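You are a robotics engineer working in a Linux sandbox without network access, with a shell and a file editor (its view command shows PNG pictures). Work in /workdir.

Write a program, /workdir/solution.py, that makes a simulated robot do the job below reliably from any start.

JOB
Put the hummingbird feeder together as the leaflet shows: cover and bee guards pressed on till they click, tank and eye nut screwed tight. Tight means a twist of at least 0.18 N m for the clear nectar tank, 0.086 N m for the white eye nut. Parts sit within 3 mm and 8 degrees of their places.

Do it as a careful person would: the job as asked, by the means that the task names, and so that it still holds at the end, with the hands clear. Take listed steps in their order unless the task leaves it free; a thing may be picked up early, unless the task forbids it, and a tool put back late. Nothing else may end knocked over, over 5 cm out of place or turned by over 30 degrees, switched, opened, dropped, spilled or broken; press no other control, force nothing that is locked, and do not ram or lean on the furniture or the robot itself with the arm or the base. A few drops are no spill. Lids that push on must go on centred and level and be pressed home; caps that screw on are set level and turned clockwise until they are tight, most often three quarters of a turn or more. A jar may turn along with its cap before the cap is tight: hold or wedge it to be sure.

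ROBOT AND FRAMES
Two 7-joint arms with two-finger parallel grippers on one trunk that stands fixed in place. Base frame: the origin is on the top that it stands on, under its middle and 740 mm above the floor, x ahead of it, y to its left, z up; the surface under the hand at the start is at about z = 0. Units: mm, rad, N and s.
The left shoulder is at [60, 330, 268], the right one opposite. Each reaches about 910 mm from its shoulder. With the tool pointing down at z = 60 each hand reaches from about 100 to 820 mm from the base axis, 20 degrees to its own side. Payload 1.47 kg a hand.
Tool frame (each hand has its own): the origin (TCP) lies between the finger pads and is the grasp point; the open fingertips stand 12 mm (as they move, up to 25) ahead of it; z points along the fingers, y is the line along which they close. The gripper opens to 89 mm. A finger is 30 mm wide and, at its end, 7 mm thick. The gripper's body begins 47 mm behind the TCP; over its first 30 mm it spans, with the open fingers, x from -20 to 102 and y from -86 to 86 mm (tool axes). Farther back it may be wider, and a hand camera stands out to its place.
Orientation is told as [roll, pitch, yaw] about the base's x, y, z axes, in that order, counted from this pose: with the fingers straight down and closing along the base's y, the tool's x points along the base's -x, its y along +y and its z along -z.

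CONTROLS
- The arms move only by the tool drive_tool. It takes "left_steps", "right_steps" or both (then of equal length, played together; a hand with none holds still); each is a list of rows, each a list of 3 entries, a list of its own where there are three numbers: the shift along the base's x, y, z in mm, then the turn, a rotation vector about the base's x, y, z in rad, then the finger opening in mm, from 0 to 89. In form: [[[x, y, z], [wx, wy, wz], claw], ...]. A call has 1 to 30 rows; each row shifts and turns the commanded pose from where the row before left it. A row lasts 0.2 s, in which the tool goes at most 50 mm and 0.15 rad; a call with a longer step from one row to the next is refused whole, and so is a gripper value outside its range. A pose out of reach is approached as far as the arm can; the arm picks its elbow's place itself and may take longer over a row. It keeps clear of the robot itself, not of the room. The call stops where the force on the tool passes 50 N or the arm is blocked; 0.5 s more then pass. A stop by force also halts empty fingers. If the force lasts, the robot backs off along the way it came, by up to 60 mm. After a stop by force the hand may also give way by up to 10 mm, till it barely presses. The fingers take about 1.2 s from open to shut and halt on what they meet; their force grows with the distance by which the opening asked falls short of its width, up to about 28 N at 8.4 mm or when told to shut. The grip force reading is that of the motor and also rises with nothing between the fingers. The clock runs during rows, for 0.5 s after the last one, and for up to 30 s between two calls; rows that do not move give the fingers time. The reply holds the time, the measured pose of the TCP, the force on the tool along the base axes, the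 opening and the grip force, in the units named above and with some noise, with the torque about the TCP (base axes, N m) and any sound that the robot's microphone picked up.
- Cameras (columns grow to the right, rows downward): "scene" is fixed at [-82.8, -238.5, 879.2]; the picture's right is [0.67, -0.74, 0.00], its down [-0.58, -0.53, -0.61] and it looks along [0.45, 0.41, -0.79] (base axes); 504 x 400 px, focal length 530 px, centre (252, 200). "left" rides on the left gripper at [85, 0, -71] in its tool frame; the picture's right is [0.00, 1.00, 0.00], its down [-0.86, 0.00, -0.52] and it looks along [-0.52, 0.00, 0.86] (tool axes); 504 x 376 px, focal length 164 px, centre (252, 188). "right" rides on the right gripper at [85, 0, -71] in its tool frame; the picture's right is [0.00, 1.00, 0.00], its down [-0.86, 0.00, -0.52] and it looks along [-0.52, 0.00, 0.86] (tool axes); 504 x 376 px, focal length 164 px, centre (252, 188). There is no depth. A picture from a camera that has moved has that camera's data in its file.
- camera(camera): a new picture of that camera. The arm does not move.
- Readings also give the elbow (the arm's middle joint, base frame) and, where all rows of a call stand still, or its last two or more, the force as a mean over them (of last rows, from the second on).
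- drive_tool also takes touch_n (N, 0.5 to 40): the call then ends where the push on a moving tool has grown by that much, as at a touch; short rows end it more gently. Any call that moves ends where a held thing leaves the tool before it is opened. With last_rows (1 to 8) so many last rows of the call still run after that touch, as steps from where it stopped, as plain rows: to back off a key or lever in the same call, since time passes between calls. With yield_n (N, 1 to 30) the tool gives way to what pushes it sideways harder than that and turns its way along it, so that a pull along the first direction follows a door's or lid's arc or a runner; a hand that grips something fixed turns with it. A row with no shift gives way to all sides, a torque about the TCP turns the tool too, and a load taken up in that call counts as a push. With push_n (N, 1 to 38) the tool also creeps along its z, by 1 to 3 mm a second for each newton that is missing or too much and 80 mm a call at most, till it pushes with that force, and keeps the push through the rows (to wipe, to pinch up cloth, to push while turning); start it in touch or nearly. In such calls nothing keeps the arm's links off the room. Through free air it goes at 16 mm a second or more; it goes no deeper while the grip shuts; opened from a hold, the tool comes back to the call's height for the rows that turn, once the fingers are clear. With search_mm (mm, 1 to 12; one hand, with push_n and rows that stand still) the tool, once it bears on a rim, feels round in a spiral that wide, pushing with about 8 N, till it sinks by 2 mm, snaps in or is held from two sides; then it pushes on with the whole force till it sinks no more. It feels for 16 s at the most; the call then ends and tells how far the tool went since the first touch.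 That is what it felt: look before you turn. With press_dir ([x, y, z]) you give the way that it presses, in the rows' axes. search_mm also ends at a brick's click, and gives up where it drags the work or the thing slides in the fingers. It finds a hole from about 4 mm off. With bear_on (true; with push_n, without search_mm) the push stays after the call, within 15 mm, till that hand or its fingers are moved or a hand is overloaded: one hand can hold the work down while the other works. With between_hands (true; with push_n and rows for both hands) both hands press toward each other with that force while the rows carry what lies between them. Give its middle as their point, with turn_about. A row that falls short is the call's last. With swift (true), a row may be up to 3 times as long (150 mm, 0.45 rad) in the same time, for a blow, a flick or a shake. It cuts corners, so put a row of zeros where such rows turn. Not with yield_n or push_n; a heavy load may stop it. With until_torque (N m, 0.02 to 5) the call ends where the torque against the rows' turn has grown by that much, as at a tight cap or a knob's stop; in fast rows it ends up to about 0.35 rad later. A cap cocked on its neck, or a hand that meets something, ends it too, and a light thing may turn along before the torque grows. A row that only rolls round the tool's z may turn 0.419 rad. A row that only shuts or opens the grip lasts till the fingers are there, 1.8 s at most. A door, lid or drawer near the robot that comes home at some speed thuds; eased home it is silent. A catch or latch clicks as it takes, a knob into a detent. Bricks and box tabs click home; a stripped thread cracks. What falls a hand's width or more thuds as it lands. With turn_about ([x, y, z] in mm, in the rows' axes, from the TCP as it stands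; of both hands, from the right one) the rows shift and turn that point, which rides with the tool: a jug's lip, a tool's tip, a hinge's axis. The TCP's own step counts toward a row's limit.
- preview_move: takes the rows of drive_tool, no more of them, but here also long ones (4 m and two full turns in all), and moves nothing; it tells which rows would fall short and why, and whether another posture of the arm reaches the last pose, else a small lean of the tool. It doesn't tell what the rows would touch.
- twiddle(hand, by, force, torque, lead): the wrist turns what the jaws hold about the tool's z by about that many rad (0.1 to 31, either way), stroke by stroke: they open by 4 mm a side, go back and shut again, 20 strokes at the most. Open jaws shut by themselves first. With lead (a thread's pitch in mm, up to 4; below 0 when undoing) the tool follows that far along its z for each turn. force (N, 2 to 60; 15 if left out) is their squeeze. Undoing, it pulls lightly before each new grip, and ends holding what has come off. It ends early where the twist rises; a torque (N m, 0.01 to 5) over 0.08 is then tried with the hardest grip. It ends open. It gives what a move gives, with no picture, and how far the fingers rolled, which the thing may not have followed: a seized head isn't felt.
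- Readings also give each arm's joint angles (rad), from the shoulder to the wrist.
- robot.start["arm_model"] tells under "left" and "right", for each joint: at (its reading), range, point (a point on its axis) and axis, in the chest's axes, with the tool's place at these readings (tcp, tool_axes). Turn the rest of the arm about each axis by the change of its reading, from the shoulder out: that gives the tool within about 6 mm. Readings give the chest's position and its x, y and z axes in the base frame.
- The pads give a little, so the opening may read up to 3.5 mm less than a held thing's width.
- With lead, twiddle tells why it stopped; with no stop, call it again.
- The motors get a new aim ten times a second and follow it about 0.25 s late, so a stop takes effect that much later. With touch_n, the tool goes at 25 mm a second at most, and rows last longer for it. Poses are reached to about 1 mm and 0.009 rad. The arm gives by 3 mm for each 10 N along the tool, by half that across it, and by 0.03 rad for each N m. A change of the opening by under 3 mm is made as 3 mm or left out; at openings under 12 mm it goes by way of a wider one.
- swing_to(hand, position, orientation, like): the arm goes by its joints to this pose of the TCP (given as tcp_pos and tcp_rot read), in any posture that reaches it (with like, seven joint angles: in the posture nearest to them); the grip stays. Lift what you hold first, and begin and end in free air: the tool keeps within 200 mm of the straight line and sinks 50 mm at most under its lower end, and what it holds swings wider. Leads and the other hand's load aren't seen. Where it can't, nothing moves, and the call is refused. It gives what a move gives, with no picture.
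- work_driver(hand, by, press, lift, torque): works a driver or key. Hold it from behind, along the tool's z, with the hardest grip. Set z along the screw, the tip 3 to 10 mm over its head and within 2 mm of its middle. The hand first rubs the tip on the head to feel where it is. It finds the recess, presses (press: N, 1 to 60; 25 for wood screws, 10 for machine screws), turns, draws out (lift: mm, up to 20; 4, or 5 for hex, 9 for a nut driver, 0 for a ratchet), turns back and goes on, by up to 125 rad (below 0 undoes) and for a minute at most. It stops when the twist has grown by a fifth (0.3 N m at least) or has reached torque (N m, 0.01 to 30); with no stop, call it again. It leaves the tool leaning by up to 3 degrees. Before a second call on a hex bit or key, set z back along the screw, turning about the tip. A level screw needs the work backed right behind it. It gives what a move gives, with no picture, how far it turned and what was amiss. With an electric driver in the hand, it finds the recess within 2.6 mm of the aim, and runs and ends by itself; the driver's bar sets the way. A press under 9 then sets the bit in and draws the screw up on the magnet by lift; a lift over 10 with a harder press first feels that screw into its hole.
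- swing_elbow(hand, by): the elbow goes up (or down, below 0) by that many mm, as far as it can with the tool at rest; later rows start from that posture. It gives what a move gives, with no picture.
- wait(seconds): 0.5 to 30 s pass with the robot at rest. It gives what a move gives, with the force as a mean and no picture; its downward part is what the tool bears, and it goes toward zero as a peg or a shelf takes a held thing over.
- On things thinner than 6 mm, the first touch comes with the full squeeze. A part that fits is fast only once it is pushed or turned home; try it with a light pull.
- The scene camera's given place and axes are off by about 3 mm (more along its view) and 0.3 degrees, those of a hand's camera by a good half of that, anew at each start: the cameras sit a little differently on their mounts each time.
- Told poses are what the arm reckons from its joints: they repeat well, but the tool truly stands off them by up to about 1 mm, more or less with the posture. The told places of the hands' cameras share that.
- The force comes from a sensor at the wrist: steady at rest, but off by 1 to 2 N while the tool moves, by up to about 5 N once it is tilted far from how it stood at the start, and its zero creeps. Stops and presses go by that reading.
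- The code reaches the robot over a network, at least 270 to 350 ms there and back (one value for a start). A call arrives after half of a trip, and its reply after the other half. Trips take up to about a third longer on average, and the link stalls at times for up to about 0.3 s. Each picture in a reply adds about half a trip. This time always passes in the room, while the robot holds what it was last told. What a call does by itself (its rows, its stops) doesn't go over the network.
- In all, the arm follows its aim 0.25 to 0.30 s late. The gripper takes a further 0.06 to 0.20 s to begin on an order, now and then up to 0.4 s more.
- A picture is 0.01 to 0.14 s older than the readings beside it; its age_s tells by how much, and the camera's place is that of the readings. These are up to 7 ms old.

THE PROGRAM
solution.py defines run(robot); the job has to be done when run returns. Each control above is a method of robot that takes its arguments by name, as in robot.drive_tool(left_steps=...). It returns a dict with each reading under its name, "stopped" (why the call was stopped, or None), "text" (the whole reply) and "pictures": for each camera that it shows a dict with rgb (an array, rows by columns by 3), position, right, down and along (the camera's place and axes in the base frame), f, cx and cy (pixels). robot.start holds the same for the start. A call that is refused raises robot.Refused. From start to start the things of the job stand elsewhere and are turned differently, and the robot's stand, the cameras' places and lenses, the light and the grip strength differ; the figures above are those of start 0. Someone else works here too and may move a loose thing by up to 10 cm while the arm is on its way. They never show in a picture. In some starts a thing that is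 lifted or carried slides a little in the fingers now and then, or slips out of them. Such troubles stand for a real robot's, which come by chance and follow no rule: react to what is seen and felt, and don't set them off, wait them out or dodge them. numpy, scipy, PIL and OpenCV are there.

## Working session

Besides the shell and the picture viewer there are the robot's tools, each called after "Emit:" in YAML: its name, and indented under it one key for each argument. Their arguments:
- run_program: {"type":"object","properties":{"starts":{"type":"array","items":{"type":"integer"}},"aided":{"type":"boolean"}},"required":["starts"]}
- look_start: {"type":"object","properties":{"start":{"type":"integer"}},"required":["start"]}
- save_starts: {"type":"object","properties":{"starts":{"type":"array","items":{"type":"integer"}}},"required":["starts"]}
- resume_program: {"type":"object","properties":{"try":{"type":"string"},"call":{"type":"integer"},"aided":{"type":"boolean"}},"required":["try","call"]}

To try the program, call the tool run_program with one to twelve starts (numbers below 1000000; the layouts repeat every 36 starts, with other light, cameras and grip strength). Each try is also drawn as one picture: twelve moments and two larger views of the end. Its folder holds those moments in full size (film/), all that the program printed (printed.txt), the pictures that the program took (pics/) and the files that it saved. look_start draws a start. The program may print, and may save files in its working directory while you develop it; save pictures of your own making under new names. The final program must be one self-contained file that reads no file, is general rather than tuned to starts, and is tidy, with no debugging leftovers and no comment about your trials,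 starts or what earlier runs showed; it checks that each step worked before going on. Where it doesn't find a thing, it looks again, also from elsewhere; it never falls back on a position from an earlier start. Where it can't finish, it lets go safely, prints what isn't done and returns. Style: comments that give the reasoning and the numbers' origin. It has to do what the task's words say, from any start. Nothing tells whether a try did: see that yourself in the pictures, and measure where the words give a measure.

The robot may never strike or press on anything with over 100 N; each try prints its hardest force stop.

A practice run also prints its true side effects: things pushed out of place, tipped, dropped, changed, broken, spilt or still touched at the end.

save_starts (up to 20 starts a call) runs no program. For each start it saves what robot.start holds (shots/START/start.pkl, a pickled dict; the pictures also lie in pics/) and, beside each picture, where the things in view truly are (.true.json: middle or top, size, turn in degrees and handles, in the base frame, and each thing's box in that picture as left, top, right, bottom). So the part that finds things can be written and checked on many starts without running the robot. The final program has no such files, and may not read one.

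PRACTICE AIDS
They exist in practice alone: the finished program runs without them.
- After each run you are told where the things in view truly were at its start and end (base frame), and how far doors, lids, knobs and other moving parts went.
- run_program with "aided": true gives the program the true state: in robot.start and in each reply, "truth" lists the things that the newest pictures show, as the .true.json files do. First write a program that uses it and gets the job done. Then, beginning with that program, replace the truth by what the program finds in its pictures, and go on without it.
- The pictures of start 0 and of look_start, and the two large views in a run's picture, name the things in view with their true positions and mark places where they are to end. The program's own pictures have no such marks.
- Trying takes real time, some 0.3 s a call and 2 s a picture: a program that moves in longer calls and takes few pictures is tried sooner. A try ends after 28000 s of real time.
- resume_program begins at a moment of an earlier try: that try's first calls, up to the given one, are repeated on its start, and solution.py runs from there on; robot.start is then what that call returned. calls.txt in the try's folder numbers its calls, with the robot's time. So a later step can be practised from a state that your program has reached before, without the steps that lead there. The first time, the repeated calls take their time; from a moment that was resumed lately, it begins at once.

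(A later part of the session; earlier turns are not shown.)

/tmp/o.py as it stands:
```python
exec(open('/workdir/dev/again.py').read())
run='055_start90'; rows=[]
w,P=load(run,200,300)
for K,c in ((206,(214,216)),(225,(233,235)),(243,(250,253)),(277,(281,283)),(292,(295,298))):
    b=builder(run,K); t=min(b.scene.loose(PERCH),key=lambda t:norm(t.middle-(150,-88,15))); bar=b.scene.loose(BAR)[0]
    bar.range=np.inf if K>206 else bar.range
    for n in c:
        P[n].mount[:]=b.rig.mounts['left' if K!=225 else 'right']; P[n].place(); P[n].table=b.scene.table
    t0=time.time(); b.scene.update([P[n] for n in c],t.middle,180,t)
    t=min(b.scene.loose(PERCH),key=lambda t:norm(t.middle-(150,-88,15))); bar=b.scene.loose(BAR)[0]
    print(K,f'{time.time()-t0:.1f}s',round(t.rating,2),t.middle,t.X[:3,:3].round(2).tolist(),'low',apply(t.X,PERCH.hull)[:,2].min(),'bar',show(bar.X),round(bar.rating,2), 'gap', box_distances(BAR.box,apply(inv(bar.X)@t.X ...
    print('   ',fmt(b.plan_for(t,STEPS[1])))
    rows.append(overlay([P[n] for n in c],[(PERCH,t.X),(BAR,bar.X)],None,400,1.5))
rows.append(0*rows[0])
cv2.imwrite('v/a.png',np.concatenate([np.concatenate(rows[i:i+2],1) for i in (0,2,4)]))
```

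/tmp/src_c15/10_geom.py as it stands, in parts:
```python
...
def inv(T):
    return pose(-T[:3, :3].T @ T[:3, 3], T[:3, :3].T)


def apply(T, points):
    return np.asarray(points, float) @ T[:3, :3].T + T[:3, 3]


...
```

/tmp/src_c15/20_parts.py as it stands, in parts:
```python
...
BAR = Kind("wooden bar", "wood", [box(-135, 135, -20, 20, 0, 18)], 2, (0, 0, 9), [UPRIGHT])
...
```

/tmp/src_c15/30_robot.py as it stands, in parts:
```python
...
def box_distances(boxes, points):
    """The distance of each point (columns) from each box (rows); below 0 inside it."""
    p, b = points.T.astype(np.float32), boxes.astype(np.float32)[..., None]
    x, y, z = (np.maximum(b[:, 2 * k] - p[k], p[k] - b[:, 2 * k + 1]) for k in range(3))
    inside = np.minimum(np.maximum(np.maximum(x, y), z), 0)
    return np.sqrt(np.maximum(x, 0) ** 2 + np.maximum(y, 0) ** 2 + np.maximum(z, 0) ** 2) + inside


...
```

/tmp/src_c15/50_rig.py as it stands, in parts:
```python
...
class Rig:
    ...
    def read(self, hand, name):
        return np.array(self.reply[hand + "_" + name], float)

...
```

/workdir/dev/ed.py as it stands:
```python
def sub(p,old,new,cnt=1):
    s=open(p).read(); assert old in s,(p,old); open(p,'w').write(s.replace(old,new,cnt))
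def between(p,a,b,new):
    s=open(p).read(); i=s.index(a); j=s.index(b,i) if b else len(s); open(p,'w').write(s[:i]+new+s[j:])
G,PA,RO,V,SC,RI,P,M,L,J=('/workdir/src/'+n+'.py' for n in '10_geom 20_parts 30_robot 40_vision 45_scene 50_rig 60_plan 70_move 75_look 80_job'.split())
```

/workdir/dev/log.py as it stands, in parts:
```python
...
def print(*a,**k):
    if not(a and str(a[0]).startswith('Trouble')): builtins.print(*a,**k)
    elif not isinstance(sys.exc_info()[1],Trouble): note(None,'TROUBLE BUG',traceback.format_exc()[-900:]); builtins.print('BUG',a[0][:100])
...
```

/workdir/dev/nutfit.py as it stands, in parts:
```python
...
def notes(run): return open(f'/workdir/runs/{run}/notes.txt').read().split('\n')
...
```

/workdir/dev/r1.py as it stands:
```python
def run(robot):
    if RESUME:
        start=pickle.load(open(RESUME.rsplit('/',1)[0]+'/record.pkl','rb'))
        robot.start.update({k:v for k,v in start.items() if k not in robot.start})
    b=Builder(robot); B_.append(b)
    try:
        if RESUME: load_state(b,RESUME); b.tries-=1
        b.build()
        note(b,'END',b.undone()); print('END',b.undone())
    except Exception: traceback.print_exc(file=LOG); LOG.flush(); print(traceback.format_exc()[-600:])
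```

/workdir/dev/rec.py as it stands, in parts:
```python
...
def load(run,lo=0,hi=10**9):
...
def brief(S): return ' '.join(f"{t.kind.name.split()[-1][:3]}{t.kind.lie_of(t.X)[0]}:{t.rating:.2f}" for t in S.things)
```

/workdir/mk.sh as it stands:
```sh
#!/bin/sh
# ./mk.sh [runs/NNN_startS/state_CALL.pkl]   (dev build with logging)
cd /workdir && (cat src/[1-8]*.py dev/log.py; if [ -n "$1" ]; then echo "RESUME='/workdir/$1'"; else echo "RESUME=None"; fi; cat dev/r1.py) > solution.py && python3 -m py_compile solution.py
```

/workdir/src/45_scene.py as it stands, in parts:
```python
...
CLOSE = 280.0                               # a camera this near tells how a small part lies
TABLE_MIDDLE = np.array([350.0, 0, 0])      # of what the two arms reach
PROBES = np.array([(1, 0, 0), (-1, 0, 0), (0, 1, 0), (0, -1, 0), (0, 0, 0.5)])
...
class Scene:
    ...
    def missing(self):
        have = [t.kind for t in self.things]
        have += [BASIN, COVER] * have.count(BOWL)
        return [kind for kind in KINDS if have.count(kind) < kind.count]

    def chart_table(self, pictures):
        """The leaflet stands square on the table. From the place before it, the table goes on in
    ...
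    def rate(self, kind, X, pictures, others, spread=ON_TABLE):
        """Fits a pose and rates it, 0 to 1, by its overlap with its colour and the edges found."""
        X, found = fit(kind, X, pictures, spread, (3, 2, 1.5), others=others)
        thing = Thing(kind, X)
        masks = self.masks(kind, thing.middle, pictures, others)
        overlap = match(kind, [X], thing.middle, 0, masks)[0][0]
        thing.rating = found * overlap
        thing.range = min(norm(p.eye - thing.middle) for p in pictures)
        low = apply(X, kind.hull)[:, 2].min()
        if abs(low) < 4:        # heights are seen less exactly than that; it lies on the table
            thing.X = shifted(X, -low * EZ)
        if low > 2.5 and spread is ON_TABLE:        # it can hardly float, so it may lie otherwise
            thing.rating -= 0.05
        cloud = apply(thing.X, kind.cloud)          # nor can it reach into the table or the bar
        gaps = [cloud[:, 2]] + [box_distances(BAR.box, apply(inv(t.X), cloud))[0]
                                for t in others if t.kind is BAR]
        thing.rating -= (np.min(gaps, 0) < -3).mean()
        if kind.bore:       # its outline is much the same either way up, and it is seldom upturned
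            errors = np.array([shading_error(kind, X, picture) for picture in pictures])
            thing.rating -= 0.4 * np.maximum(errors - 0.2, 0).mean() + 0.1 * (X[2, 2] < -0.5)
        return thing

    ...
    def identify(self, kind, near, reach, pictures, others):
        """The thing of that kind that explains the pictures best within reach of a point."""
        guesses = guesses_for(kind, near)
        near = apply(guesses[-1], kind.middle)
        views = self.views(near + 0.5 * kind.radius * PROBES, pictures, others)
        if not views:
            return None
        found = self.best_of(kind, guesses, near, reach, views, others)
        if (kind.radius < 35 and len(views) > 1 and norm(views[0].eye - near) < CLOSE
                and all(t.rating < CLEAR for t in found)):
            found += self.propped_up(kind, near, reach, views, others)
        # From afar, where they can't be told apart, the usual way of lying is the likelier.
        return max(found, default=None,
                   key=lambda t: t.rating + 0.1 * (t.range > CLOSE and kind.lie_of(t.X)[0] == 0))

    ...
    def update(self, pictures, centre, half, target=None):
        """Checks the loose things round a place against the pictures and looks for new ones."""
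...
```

View /workdir/v/a.png

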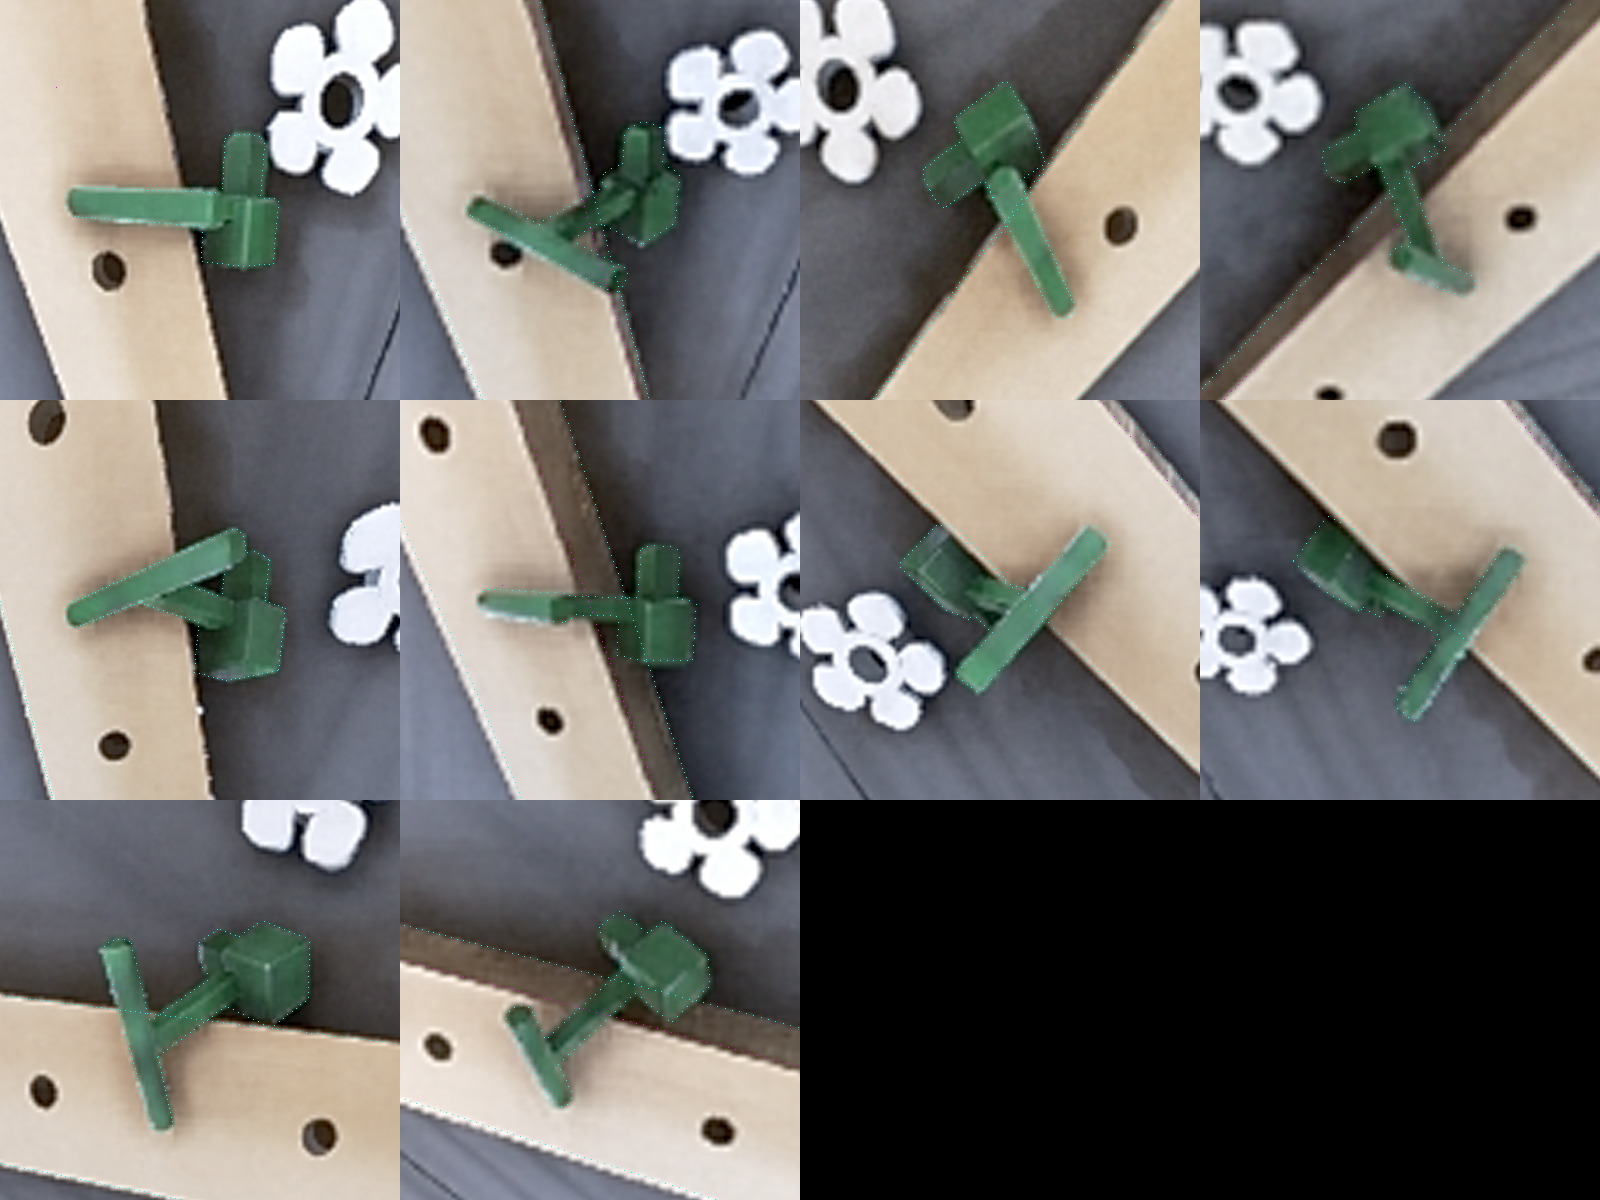

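```bash
cd /workdir && cat > dev/sv.py <<'E'
# python3 dev/sv.py run... : the survey once more from the recorded pictures
exec(open('/workdir/dev/rec.py').read())
for run in sys.argv[1:]:
    line=next(l for l in open(f'/workdir/runs/{run}/notes.txt') if ' survey ' in l); K=int(line.split()[0][1:])
    w,P=load(run,4,min(K,48)); pics=[p for p in P.values() if p.tool is not None][:12]; S=w.scene
    S.chart_table(pics); S.update(pics,TABLE_MIDDLE,900)
    print(run,[k.name for k in S.missing()],[(c,p[:2].round().tolist()) for c,p in S.hints]); print('  new',brief(S)); print('  old',line.split(']',1)[1].strip())
E
ls runs/*/record.pkl | wc -l; (python3 dev/sv.py 055_start90 055_start63 055_start64 055_start65 045_start54 045_start59 > /tmp/a1.txt &  python3 dev/sv.py 055_start66 055_start67 045_start60 045_start61 045_start62 043_start36 > /tmp/a2.txt; wait); cat /tmp/a1.txt /tmp/a2.txt
```

```text
100
055_start90 [] [('white', [150.0, 341.0]), ('yellow', [450.0, 530.0])]
  new bar0:0.79 blo0:0.68 hat0:0.88 cov0:0.82 bas0:0.70 flo0:0.61 flo0:0.60 flo0:0.57 nut1:0.54 flo0:0.48 tan1:0.68 per0:0.68 moa0:0.66 per0:0.61 per0:0.53 per3:0.32 gua0:0.74 gua0:0.68 gua0:0.59 gua0:0.53
  old bar0:0.79 blo0:0.68 hat0:0.88 cov0:0.82 bas0:0.70 flo0:0.61 flo0:0.60 flo0:0.57 nut1:0.54 flo0:0.48 tan1:0.68 per0:0.68 moa0:0.66 per0:0.61 per0:0.53 per3:0.42 gua0:0.74 gua0:0.68 gua0:0.59 gua0:0.53
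055_start63 [] [('green', [197.0, -145.0])]
  new bar0:0.66 blo0:0.54 hat0:0.87 bas0:0.83 cov0:0.52 flo0:0.77 tan1:0.76 flo0:0.76 flo0:0.71 flo0:0.68 nut2:0.66 per0:0.66 per0:0.63 moa0:0.55 per0:0.48 per0:0.35 gua0:0.74 gua0:0.68 gua0:0.60 gua0:0.57
  old bar0:0.66 blo0:0.54 hat0:0.90 bas0:0.83 cov0:0.62 flo0:0.77 flo0:0.76 tan1:0.72 flo0:0.71 flo0:0.68 nut1:0.64 per0:0.66 per0:0.63 moa0:0.56 per0:0.48 per2:0.47 gua0:0.74 gua0:0.65 gua0:0.57 gua0:0.49
055_start64 [] []
  new blo0:0.67 bar0:0.50 hat0:0.93 bas0:0.77 cov0:0.73 flo0:0.77 flo0:0.72 tan1:0.72 nut1:0.71 flo0:0.63 flo0:0.59 moa0:0.58 per0:0.53 per0:0.51 per0:0.48 per0:0.46 gua0:0.72 gua0:0.64 gua0:0.55 gua0:0.52
  old blo0:0.67 bar0:0.50 hat0:0.93 bas0:0.77 cov0:0.73 flo0:0.77 flo0:0.72 tan1:0.72 nut1:0.71 flo0:0.63 flo0:0.59 moa0:0.58 per0:0.53 per0:0.51 per0:0.48 per0:0.46 gua0:0.72 gua0:0.64 gua0:0.55 gua0:0.52
055_start65 [] []
  new blo0:0.62 bar0:0.57 hat0:0.92 cov0:0.83 bas0:0.75 flo0:0.79 flo0:0.78 flo0:0.74 flo0:0.72 tan1:0.71 nut1:0.61 per0:0.66 moa0:0.66 per0:0.60 per0:0.58 per0:0.55 gua0:0.60 gua0:0.60 gua0:0.57 gua0:0.52
  old blo0:0.63 bar0:0.57 hat0:0.88 cov0:0.81 bas0:0.74 flo0:0.79 flo0:0.78 flo0:0.74 flo0:0.72 tan1:0.71 nut1:0.61 moa0:0.67 per0:0.59 per0:0.58 per0:0.58 per0:0.55 gua0:0.60 gua0:0.60 gua0:0.54 gua0:0.51
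045_start54 ['perch'] [('green', [140.0, -85.0])]
  new blo0:0.53 bar0:0.44 cov0:0.82 hat0:0.75 bas0:0.75 flo0:0.78 nut1:0.68 flo0:0.61 tan1:0.60 flo0:0.57 flo0:0.57 per0:0.67 moa1:0.65 per0:0.54 per0:0.48 gua0:0.62 gua0:0.62 gua0:0.58 gua0:0.49
  old blo0:0.53 bar0:0.80 cov0:0.82 hat0:0.75 bas0:0.75 flo0:0.78 flo0:0.70 nut1:0.68 tan1:0.68 flo0:0.57 flo0:0.73 per0:0.67 moa0:0.66 per0:0.54 per0:0.48 gua0:0.62 gua0:0.62 gua0:0.75 gua0:0.49 per2:0.59
045_start59 [] []
  new bar0:0.68 blo0:0.67 hat0:0.85 cov0:0.85 bas0:0.64 tan1:0.75 nut1:0.71 flo0:0.70 flo0:0.70 flo0:0.69 flo0:0.63 per0:0.59 per0:0.55 per0:0.54 moa0:0.48 per0:0.41 gua0:0.66 gua0:0.65 gua0:0.62 gua0:0.57
  old bar0:0.68 blo0:0.67 hat0:0.85 cov0:0.85 bas0:0.64 tan1:0.75 nut1:0.71 flo0:0.70 flo0:0.70 flo0:0.69 flo0:0.63 per0:0.59 per0:0.55 per0:0.54 moa0:0.48 per0:0.41 gua0:0.66 gua0:0.65 gua0:0.62 gua0:0.57
055_start66 [] []
  new bar0:0.72 blo0:0.65 hat0:0.89 bas0:0.81 cov0:0.75 flo0:0.83 flo0:0.80 flo0:0.79 flo0:0.79 nut1:0.67 tan1:0.65 per0:0.59 per0:0.57 per0:0.57 per0:0.53 moa0:0.42 gua0:0.67 gua0:0.65 gua0:0.64 gua0:0.48
  old bar0:0.72 blo0:0.65 hat0:0.89 bas0:0.81 cov0:0.75 flo0:0.83 flo0:0.80 flo0:0.79 flo0:0.79 nut1:0.67 tan1:0.65 per0:0.59 per0:0.57 per0:0.57 per0:0.53 moa0:0.42 gua0:0.67 gua0:0.65 gua0:0.64 gua0:0.48
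055_start67 [] []
  new bar0:0.77 blo0:0.48 hat0:0.94 cov0:0.80 bas0:0.76 nut1:0.83 flo0:0.80 flo0:0.79 flo0:0.77 tan1:0.75 flo0:0.75 per2:0.76 per0:0.71 per0:0.68 per0:0.65 moa0:0.61 gua0:0.75 gua0:0.70 gua0:0.69 gua0:0.62
  old bar0:0.77 blo0:0.68 hat0:0.94 cov0:0.80 bas0:0.76 nut1:0.83 flo0:0.80 flo0:0.79 flo0:0.77 tan1:0.75 flo0:0.75 per2:0.76 per0:0.71 per0:0.68 per0:0.65 moa0:0.61 gua0:0.75 gua0:0.70 gua0:0.69 gua0:0.62
045_start60 [] [('wood', [-70.0, -169.0]), ('white', [148.0, 512.0]), ('white', [195.0, 519.0]), ('white', [224.0, 538.0]), ('white', [279.0, 562.0]), ('yellow', [675.0, -674.0]), ('yellow', [500.0, -666.0]), ('yellow', [547.0, -660.0]), ('yellow', [-96.0, -404.0]), ('yellow', [809.0, 627.0]), ('yellow', [833.0, 684.0])]
  new bar0:0.77 blo0:0.72 tan0:0.30 hat0:0.92 cov0:0.80 bas0:0.68 flo0:0.72 flo0:0.72 flo0:0.71 nut1:0.68 flo0:0.65 moa0:0.66 per0:0.65 per0:0.62 per0:0.61 per0:0.59 gua0:0.69 gua0:0.65 gua0:0.45 gua0:0.37
  old bar0:0.77 blo0:0.72 tan0:0.30 hat0:0.92 cov0:0.80 bas0:0.68 flo0:0.72 flo0:0.72 flo0:0.71 nut1:0.68 flo0:0.65 moa0:0.66 per0:0.65 per0:0.63 per0:0.62 per0:0.59 gua0:0.69 gua0:0.65 gua0:0.45 gua0:0.37
045_start61 [] [('wood', [560.0, -173.0])]
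  new bar0:0.65 blo0:0.64 hat0:0.86 cov0:0.85 bas0:0.69 flo0:0.75 flo0:0.73 flo0:0.72 tan1:0.71 nut1:0.70 flo0:0.47 per0:0.62 moa0:0.56 per0:0.54 per0:0.52 per0:0.52 gua0:0.69 gua0:0.63 gua0:0.62 gua0:0.56
  old bar0:0.65 blo0:0.64 hat0:0.86 cov0:0.85 bas0:0.69 flo0:0.75 flo0:0.73 flo0:0.72 tan1:0.71 nut1:0.70 flo0:0.47 per0:0.62 moa0:0.56 per0:0.54 per0:0.52 per0:0.52 gua0:0.69 gua0:0.63 gua0:0.62 gua0:0.56
045_start62 [] []
  new blo0:0.70 bar0:0.59 hat0:0.80 cov0:0.68 bas0:0.66 tan1:0.70 flo0:0.64 flo0:0.60 nut1:0.57 flo0:0.56 flo0:0.55 moa0:0.64 per0:0.62 per0:0.62 per0:0.60 per0:0.53 gua0:0.67 gua0:0.41 gua0:0.40 gua0:0.40
  old bar0:0.70 blo0:0.70 hat0:0.80 cov0:0.68 bas0:0.66 tan1:0.70 flo0:0.64 flo0:0.60 nut1:0.57 flo0:0.56 flo0:0.55 moa0:0.64 per0:0.62 per0:0.62 per0:0.60 per0:0.53 gua0:0.67 gua0:0.41 gua0:0.40 gua0:0.40
043_start36 [] [('wood', [569.0, 88.0]), ('wood', [576.0, 271.0])]
  new bar0:0.68 tan0:0.51 hat0:0.87 cov0:0.75 bas0:0.64 flo0:0.71 flo0:0.71 flo0:0.64 nut1:0.61 flo0:0.59 moa0:0.68 per0:0.59 per0:0.49 per0:0.46 per0:0.33 gua0:0.60 gua0:0.59 gua0:0.53 gua0:0.45 blo0:0.46
  old bar0:0.68 tan0:0.51 hat0:0.87 cov0:0.75 bas0:0.64 flo0:0.71 flo0:0.71 flo0:0.64 nut1:0.61 flo0:0.59 moa0:0.68 per0:0.59 per0:0.49 per0:0.46 per0:0.33 gua0:0.60 gua0:0.59 gua0:0.53 gua0:0.45 blo0:0.46
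```

```bash
cd /workdir && python3 - <<'E'
exec(open('dev/ed.py').read())
sub(SC,'''        cloud = apply(thing.X, kind.cloud)          # nor can it reach into the table or the bar
        gaps = [cloud[:, 2]] + [box_distances(BAR.box, apply(inv(t.X), cloud))[0]
                                for t in others if t.kind is BAR]
        thing.rating -= (np.min(gaps, 0) < -3).mean()
''','''        if kind.radius < SMALL:     # it may lean on the bar, but can't reach into it or the table
            cloud = apply(thing.X, kind.cloud)
            gaps = [cloud[:, 2]] + [box_distances(BAR.box, apply(inv(t.X), cloud))[0]
                                    for t in others if t.kind is BAR]
            thing.rating -= (np.min(gaps, 0) < -3).mean()
''')
sub(SC,"if (kind.radius < 35 and len(views)","if (kind.radius < SMALL and len(views)")
sub(SC,'''TABLE_MIDDLE =''','''SMALL = 35.0                                # a part within this radius may lie propped up
TABLE_MIDDLE =''')
E
grep -n "radius [<>] 35" src/*.py; python3 /tmp/o.py | cut -c1-60; python3 dev/sv.py 055_start67 045_start62 | cut -c1-120; ./mk.sh
```

```text
src/60_plan.py:301:        kind, small = self.kind, self.kind.radius < 35
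src/75_look.py:107:            if load is not None and load.kind.radius > 35:     # a wide load hides what is under it
206 2.1s 0.71 [152.51 -83.08  20.26] [[0.63, 0.75, -0.18], [
    right Spot cost 6.08 w 5.2 lean 50>28 to [349.5 -69.9   
225 2.0s 0.73 [161.79 -83.01  20.18] [[0.65, 0.76, -0.09], [
    right Spot cost 6.40 w 5.2 lean 49>28 to [349.5 -69.9   
243 2.0s 0.76 [167.23 -97.79  19.29] [[0.68, 0.71, -0.18], [
    left Seat cost 6.08 w 5.2 lean 54>22 to [301.2 146.1  28
277 1.9s 0.71 [ 169.74 -100.37   19.3 ] [[0.67, 0.72, -0.18]
    left Seat cost 5.64 w 5.2 lean 54>22 to [301.2 146.1  28
292 2.0s 0.73 [ 172.72 -102.7    19.02] [[0.68, 0.71, -0.16]
    left Seat cost 5.13 w 5.2 lean 55>22 to [301.2 146.1  28
055_start67 [] []
  new bar0:0.77 blo0:0.68 hat0:0.94 cov0:0.80 bas0:0.76 nut1:0.83 flo0:0.80 flo0:0.79 flo0:0.77 tan1:0.75 flo0:0.75 per2
  old bar0:0.77 blo0:0.68 hat0:0.94 cov0:0.80 bas0:0.76 nut1:0.83 flo0:0.80 flo0:0.79 flo0:0.77 tan1:0.75 flo0:0.75 per2
045_start62 [] []
  new bar0:0.70 blo0:0.70 hat0:0.80 cov0:0.68 bas0:0.66 tan1:0.70 flo0:0.64 flo0:0.60 nut1:0.57 flo0:0.56 flo0:0.55 moa0
  old bar0:0.70 blo0:0.70 hat0:0.80 cov0:0.68 bas0:0.66 tan1:0.70 flo0:0.64 flo0:0.60 nut1:0.57 flo0:0.56 flo0:0.55 moa0
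```

Emit:
run_program:
  starts: [126,68,69,71,72,73]

```text
start 126: the program ran to its end; ended at 1793 s after 971 calls; force stops 0; side effects: none; picture: runs/056_start126/film.png
truly, at the start (base frame, mm): feeder basin middle [374.0, 131.0, 12.0], turned 3.0 degrees; green perch middle [243.0, 102.0, 8.0], turned 160.0 degrees; white feeder flower middle [518.0, 184.0, 6.0], turned 125.0 degrees; green perch middle [513.0, 68.0, 8.0], turned -132.0 degrees; white feeder flower middle [459.0, 12.0, 6.0], turned -171.0 degrees; green perch middle [153.0, -82.0, 20.0], turned 10.0 degrees; white feeder flower middle [534.0, -122.0, 6.0], turned 66.0 degrees; green perch middle [466.0, -57.0, 8.0], turned 29.0 degrees; white feeder flower middle [127.0, -105.0, 6.0], turned 122.0 degrees; red rain hat middle [477.0, 385.0, 15.0], turned -94.0 degrees; green ant moat middle [468.0, 639.0, 11.0], turned 146.0 degrees; feeder cover middle [265.0, 333.0, 16.0], turned -159.0 degrees; yellow bee guard middle [526.0, 241.0, 8.0], turned -109.0 degrees; yellow bee guard middle [415.0, -219.0, 8.0], turned 168.0 degrees; yellow bee guard middle [375.0, -167.0, 8.0], turned -169.0 degrees; yellow bee guard middle [299.0, 2.0, 8.0], turned -180.0 degrees
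truly, at the end (base frame, mm): feeder basin middle [378.0, 130.0, 12.0], turned -53.0 degrees; green perch middle [461.0, 166.0, 29.0], turned 24.0 degrees; white feeder flower middle [421.0, 148.0, 34.0], turned 24.0 degrees; green perch middle [296.0, 94.0, 29.0], turned -156.0 degrees; white feeder flower middle [336.0, 112.0, 34.0], turned 132.0 degrees; green perch middle [342.0, 212.0, 29.0], turned 114.0 degrees; white feeder flower middle [361.0, 173.0, 34.0], turned 42.0 degrees; green perch middle [414.0, 47.0, 29.0], turned -66.0 degrees; white feeder flower middle [396.0, 87.0, 34.0], turned -137.0 degrees; red rain hat middle [378.0, 130.0, 151.0], turned -146.0 degrees; green ant moat middle [378.0, 130.0, 177.0], turned 51.0 degrees; feeder cover middle [378.0, 130.0, 32.0], turned 114.0 degrees; yellow bee guard middle [420.0, 148.0, 47.0], turned 88.0 degrees; yellow bee guard middle [336.0, 111.0, 47.0], turned 108.0 degrees; yellow bee guard middle [397.0, 88.0, 47.0], turned 166.0 degrees; clear nectar tank middle [378.0, 130.0, 114.0], turned 32.0 degrees
The tank is screwed on with 0.31 N m.
The eye nut is screwed on with 0.13 N m.
END []

start 68: the program ran to its end; ended at 1457 s after 842 calls; force stops 0; side effects: none; picture: runs/056_start68/film.png
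truly, at the start (base frame, mm): feeder basin middle [441.0, 187.0, 12.0], turned -19.0 degrees; green perch middle [487.0, 0.0, 8.0], turned -85.0 degrees; white feeder flower middle [520.0, -236.0, 6.0], turned 158.0 degrees; green perch middle [192.0, 131.0, 8.0], turned -106.0 degrees; white feeder flower middle [360.0, -110.0, 6.0], turned -24.0 degrees; green perch middle [375.0, -6.0, 8.0], turned -122.0 degrees; white feeder flower middle [436.0, -244.0, 6.0], turned 44.0 degrees; green perch middle [491.0, -162.0, 8.0], turned 9.0 degrees; white feeder flower middle [143.0, -69.0, 6.0], turned -76.0 degrees; red rain hat middle [465.0, 394.0, 15.0], turned 2.0 degrees; green ant moat middle [62.0, 470.0, 11.0], turned -110.0 degrees; feeder cover middle [277.0, 449.0, 16.0], turned 92.0 degrees; yellow bee guard middle [198.0, 87.0, 8.0], turned -96.0 degrees; yellow bee guard middle [325.0, 111.0, 8.0], turned 138.0 degrees; yellow bee guard middle [201.0, 3.0, 8.0], turned 107.0 degrees; yellow bee guard middle [373.0, -234.0, 8.0], turned -3.0 degrees
truly, at the end (base frame, mm): green perch middle [433.0, 92.0, 29.0], turned -92.0 degrees; white feeder flower middle [481.0, 179.0, 34.0], turned -146.0 degrees; green perch middle [346.0, 185.0, 29.0], turned 178.0 degrees; white feeder flower middle [435.0, 136.0, 34.0], turned -22.0 degrees; green perch middle [526.0, 179.0, 29.0], turned -2.0 degrees; white feeder flower middle [390.0, 184.0, 34.0], turned 106.0 degrees; green perch middle [439.0, 272.0, 29.0], turned 88.0 degrees; red rain hat middle [436.0, 182.0, 151.0], turned -60.0 degrees; green ant moat middle [436.0, 182.0, 177.0], turned 115.0 degrees; feeder cover middle [436.0, 182.0, 32.0], turned -2.0 degrees; yellow bee guard middle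 [390.0, 183.0, 47.0], turned 38.0 degrees; white eye nut middle [436.0, 182.0, 209.0], turned -21.0 degrees; drying block middle [440.0, 525.0, 11.0], turned -90.0 degrees
The tank is screwed on with 0.28 N m.
The eye nut is screwed on with 0.14 N m.
END []

start 69: the program ran to its end; ended at 1668 s after 961 calls; force stops 0; side effects: none; picture: runs/056_start69/film.png
truly, at the start (base frame, mm): feeder basin middle [351.0, -62.0, 12.0], turned 2.0 degrees; green perch middle [450.0, -298.0, 8.0], turned 20.0 degrees; white feeder flower middle [525.0, -187.0, 6.0], turned 143.0 degrees; green perch middle [183.0, -488.0, 8.0], turned -79.0 degrees; white feeder flower middle [503.0, -288.0, 6.0], turned -171.0 degrees; green perch middle [454.0, -229.0, 8.0], turned -70.0 degrees; white feeder flower middle [382.0, -188.0, 6.0], turned 126.0 degrees; green perch middle [347.0, -335.0, 8.0], turned -129.0 degrees; white feeder flower middle [453.0, -375.0, 6.0], turned 1.0 degrees; red rain hat middle [411.0, 157.0, 15.0], turned 95.0 degrees; green ant moat middle [172.0, 245.0, 11.0], turned 71.0 degrees; feeder cover middle [163.0, 100.0, 16.0], turned -95.0 degrees; yellow bee guard middle [504.0, -19.0, 8.0], turned 167.0 degrees; yellow bee guard middle [262.0, -91.0, 8.0], turned -179.0 degrees; yellow bee guard middle [367.0, -395.0, 8.0], turned -12.0 degrees; yellow bee guard middle [291.0, -530.0, 8.0], turned -80.0 degrees
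truly, at the end (base frame, mm): feeder basin middle [360.0, -63.0, 12.0], turned -40.0 degrees; green perch middle [388.0, -149.0, 29.0], turned -72.0 degrees; green perch middle [332.0, 22.0, 29.0], turned 108.0 degrees; white feeder flower middle [373.0, -106.0, 34.0], turned 143.0 degrees; green perch middle [445.0, -35.0, 29.0], turned 18.0 degrees; white feeder flower middle [315.0, -77.0, 34.0], turned 126.0 degrees; green perch middle [274.0, -92.0, 29.0], turned -162.0 degrees; white feeder flower middle [346.0, -21.0, 34.0], turned -35.0 degrees; red rain hat middle [360.0, -63.0, 151.0], turned 39.0 degrees; green ant moat middle [360.0, -63.0, 177.0], turned 174.0 degrees; feeder cover middle [360.0, -63.0, 32.0], turned -162.0 degrees; yellow bee guard middle [316.0, -78.0, 47.0], turned 134.0 degrees; yellow bee guard middle [346.0, -20.0, 47.0], turned -91.0 degrees; clear nectar tank middle [360.0, -63.0, 114.0], turned -163.0 degrees; white eye nut middle [360.0, -63.0, 209.0], turned -5.0 degrees
The tank is screwed on with 0.30 N m.
The eye nut is screwed on with 0.13 N m.
END []

start 71: the program ran to its end; ended at 1744 s after 973 calls; force stops 0; side effects: none; picture: runs/056_start71/film.png
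truly, at the start (base frame, mm): feeder basin middle [361.0, 113.0, 12.0], turned -35.0 degrees; green perch middle [397.0, -208.0, 8.0], turned 176.0 degrees; white feeder flower middle [144.0, 126.0, 6.0], turned 6.0 degrees; green perch middle [338.0, -135.0, 8.0], turned 109.0 degrees; white feeder flower middle [500.0, 63.0, 6.0], turned 90.0 degrees; green perch middle [332.0, -293.0, 8.0], turned -75.0 degrees; white feeder flower middle [512.0, 141.0, 6.0], turned -26.0 degrees; green perch middle [559.0, -194.0, 8.0], turned -60.0 degrees; white feeder flower middle [156.0, -235.0, 6.0], turned -173.0 degrees; red rain hat middle [389.0, 301.0, 15.0], turned 23.0 degrees; green ant moat middle [557.0, 601.0, 11.0], turned 44.0 degrees; feeder cover middle [119.0, 526.0, 16.0], turned 61.0 degrees; yellow bee guard middle [305.0, -27.0, 8.0], turned 53.0 degrees; yellow bee guard middle [455.0, -96.0, 8.0], turned -3.0 degrees; yellow bee guard middle [480.0, -251.0, 8.0], turned -102.0 degrees; clear nectar tank middle [333.0, 531.0, 27.0], turned 170.0 degrees
truly, at the end (base frame, mm): feeder basin middle [363.0, 119.0, 12.0], turned -65.0 degrees; green perch middle [272.0, 119.0, 29.0], turned 180.0 degrees; white feeder flower middle [363.0, 73.0, 34.0], turned -18.0 degrees; green perch middle [363.0, 209.0, 29.0], turned 90.0 degrees; white feeder flower middle [409.0, 119.0, 34.0], turned 72.0 degrees; green perch middle [362.0, 29.0, 29.0], turned -90.0 degrees; white feeder flower middle [316.0, 118.0, 34.0], turned -109.0 degrees; green perch middle [453.0, 119.0, 29.0], turned 0.0 degrees; white feeder flower middle [363.0, 166.0, 34.0], turned 91.0 degrees; red rain hat middle [363.0, 119.0, 151.0], turned -18.0 degrees; green ant moat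 middle [362.0, 119.0, 177.0], turned -29.0 degrees; feeder cover middle [363.0, 119.0, 32.0], turned -90.0 degrees; yellow bee guard middle [409.0, 119.0, 47.0], turned 96.0 degrees; yellow bee guard middle [362.0, 73.0, 47.0], turned 36.0 degrees; yellow bee guard middle [363.0, 165.0, 47.0], turned -39.0 degrees; yellow bee guard middle [317.0, 119.0, 47.0], turned -98.0 degrees
The tank is screwed on with 0.28 N m.
The eye nut is screwed on with 0.13 N m.
END []

start 72: the program ran to its end; ended at 3001 s after 1647 calls; force stops 0; side effects: none; picture: runs/056_start72/film.png
truly, at the start (base frame, mm): feeder basin middle [456.0, 264.0, 12.0], turned -98.0 degrees; green perch middle [55.0, 174.0, 8.0], turned -32.0 degrees; white feeder flower middle [473.0, 60.0, 6.0], turned 11.0 degrees; green perch middle [206.0, 243.0, 8.0], turned 144.0 degrees; white feeder flower middle [557.0, -33.0, 6.0], turned 31.0 degrees; green perch middle [362.0, 53.0, 8.0], turned -136.0 degrees; white feeder flower middle [427.0, -97.0, 6.0], turned 12.0 degrees; green perch middle [352.0, 195.0, 8.0], turned 27.0 degrees; white feeder flower middle [362.0, -102.0, 6.0], turned -8.0 degrees; red rain hat middle [375.0, 494.0, 15.0], turned -174.0 degrees; green ant moat middle [497.0, 514.0, 11.0], turned 164.0 degrees; feeder cover middle [177.0, 534.0, 16.0], turned 60.0 degrees; yellow bee guard middle [503.0, -26.0, 8.0], turned -118.0 degrees; yellow bee guard middle [423.0, -26.0, 8.0], turned 19.0 degrees; yellow bee guard middle [319.0, -52.0, 8.0], turned 162.0 degrees; yellow bee guard middle [457.0, -160.0, 8.0], turned 108.0 degrees
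truly, at the end (base frame, mm): feeder basin middle [415.0, 296.0, 12.0], turned 161.0 degrees; green perch middle [459.0, 374.0, 29.0], turned 67.0 degrees; white feeder flower middle [392.0, 255.0, 34.0], turned -47.0 degrees; green perch middle [369.0, 219.0, 29.0], turned -120.0 degrees; white feeder flower middle [439.0, 335.0, 34.0], turned -13.0 degrees; green perch middle [337.0, 342.0, 29.0], turned 149.0 degrees; white feeder flower middle [377.0, 320.0, 34.0], turned 7.0 degrees; green perch middle [492.0, 250.0, 29.0], turned -31.0 degrees; white feeder flower middle [455.0, 272.0, 34.0], turned -30.0 degrees; red rain hat middle [439.0, 1.0, 15.0], turned 99.0 degrees; green ant moat middle [497.0, 514.0, 11.0], turned 164.0 degrees; feeder cover middle [415.0, 296.0, 32.0], turned -121.0 degrees; yellow bee guard middle [391.0, 257.0, 47.0], turned -175.0 degrees; yellow bee guard middle [438.0, 336.0, 47.0], turned -46.0 degrees; yellow bee guard middle [454.0, 273.0, 47.0], turned 160.0 degrees; yellow bee guard middle [375.0, 320.0, 47.0], turned 110.0 degrees
The tank is screwed on with 0.30 N m.
END ['1 x rain hat not fitted', '1 x ant moat not fitted', '1 x eye nut not fitted']

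start 73: the program ran to its end; ended at 1442 s after 821 calls; force stops 0; side effects: none; picture: runs/056_start73/film.png
truly, at the start (base frame, mm): feeder basin middle [425.0, -39.0, 12.0], turned 80.0 degrees; green perch middle [432.0, -220.0, 8.0], turned 65.0 degrees; white feeder flower middle [338.0, -255.0, 6.0], turned -161.0 degrees; green perch middle [158.0, -67.0, 8.0], turned -73.0 degrees; white feeder flower middle [507.0, -226.0, 6.0], turned -95.0 degrees; green perch middle [401.0, -329.0, 8.0], turned 97.0 degrees; white feeder flower middle [347.0, -439.0, 6.0], turned 104.0 degrees; green perch middle [492.0, -301.0, 8.0], turned 33.0 degrees; white feeder flower middle [507.0, -443.0, 6.0], turned -23.0 degrees; red rain hat middle [515.0, 182.0, 15.0], turned 154.0 degrees; green ant moat middle [565.0, 312.0, 11.0], turned -40.0 degrees; feeder cover middle [163.0, 144.0, 16.0], turned 111.0 degrees; yellow bee guard middle [548.0, -334.0, 8.0], turned -168.0 degrees; yellow bee guard middle [105.0, -201.0, 8.0], turned 16.0 degrees; yellow bee guard middle [215.0, -32.0, 8.0], turned -149.0 degrees; yellow bee guard middle [313.0, -118.0, 8.0], turned -125.0 degrees
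truly, at the end (base frame, mm): feeder basin middle [429.0, -50.0, 12.0], turned 36.0 degrees; green perch middle [493.0, -113.0, 29.0], turned -44.0 degrees; white feeder flower middle [396.0, -84.0, 34.0], turned -134.0 degrees; green perch middle [366.0, -115.0, 29.0], turned -134.0 degrees; white feeder flower middle [460.0, -82.0, 34.0], turned 172.0 degrees; green perch middle [364.0, 13.0, 29.0], turned 136.0 degrees; white feeder flower middle [396.0, -17.0, 34.0], turned 63.0 degrees; green perch middle [491.0, 15.0, 29.0], turned 46.0 degrees; red rain hat middle [429.0, -50.0, 151.0], turned 95.0 degrees; green ant moat middle [428.0, -49.0, 177.0], turned -113.0 degrees; feeder cover middle [429.0, -50.0, 32.0], turned 46.0 degrees; yellow bee guard middle [397.0, -83.0, 47.0], turned 176.0 degrees; yellow bee guard middle [396.0, -18.0, 47.0], turned 119.0 degrees; clear nectar tank middle [429.0, -50.0, 114.0], turned -132.0 degrees; white eye nut middle [429.0, -50.0, 209.0], turned 16.0 degrees
The tank is screwed on with 0.29 N m.
The eye nut is screwed on with 0.14 N m.
END []
```

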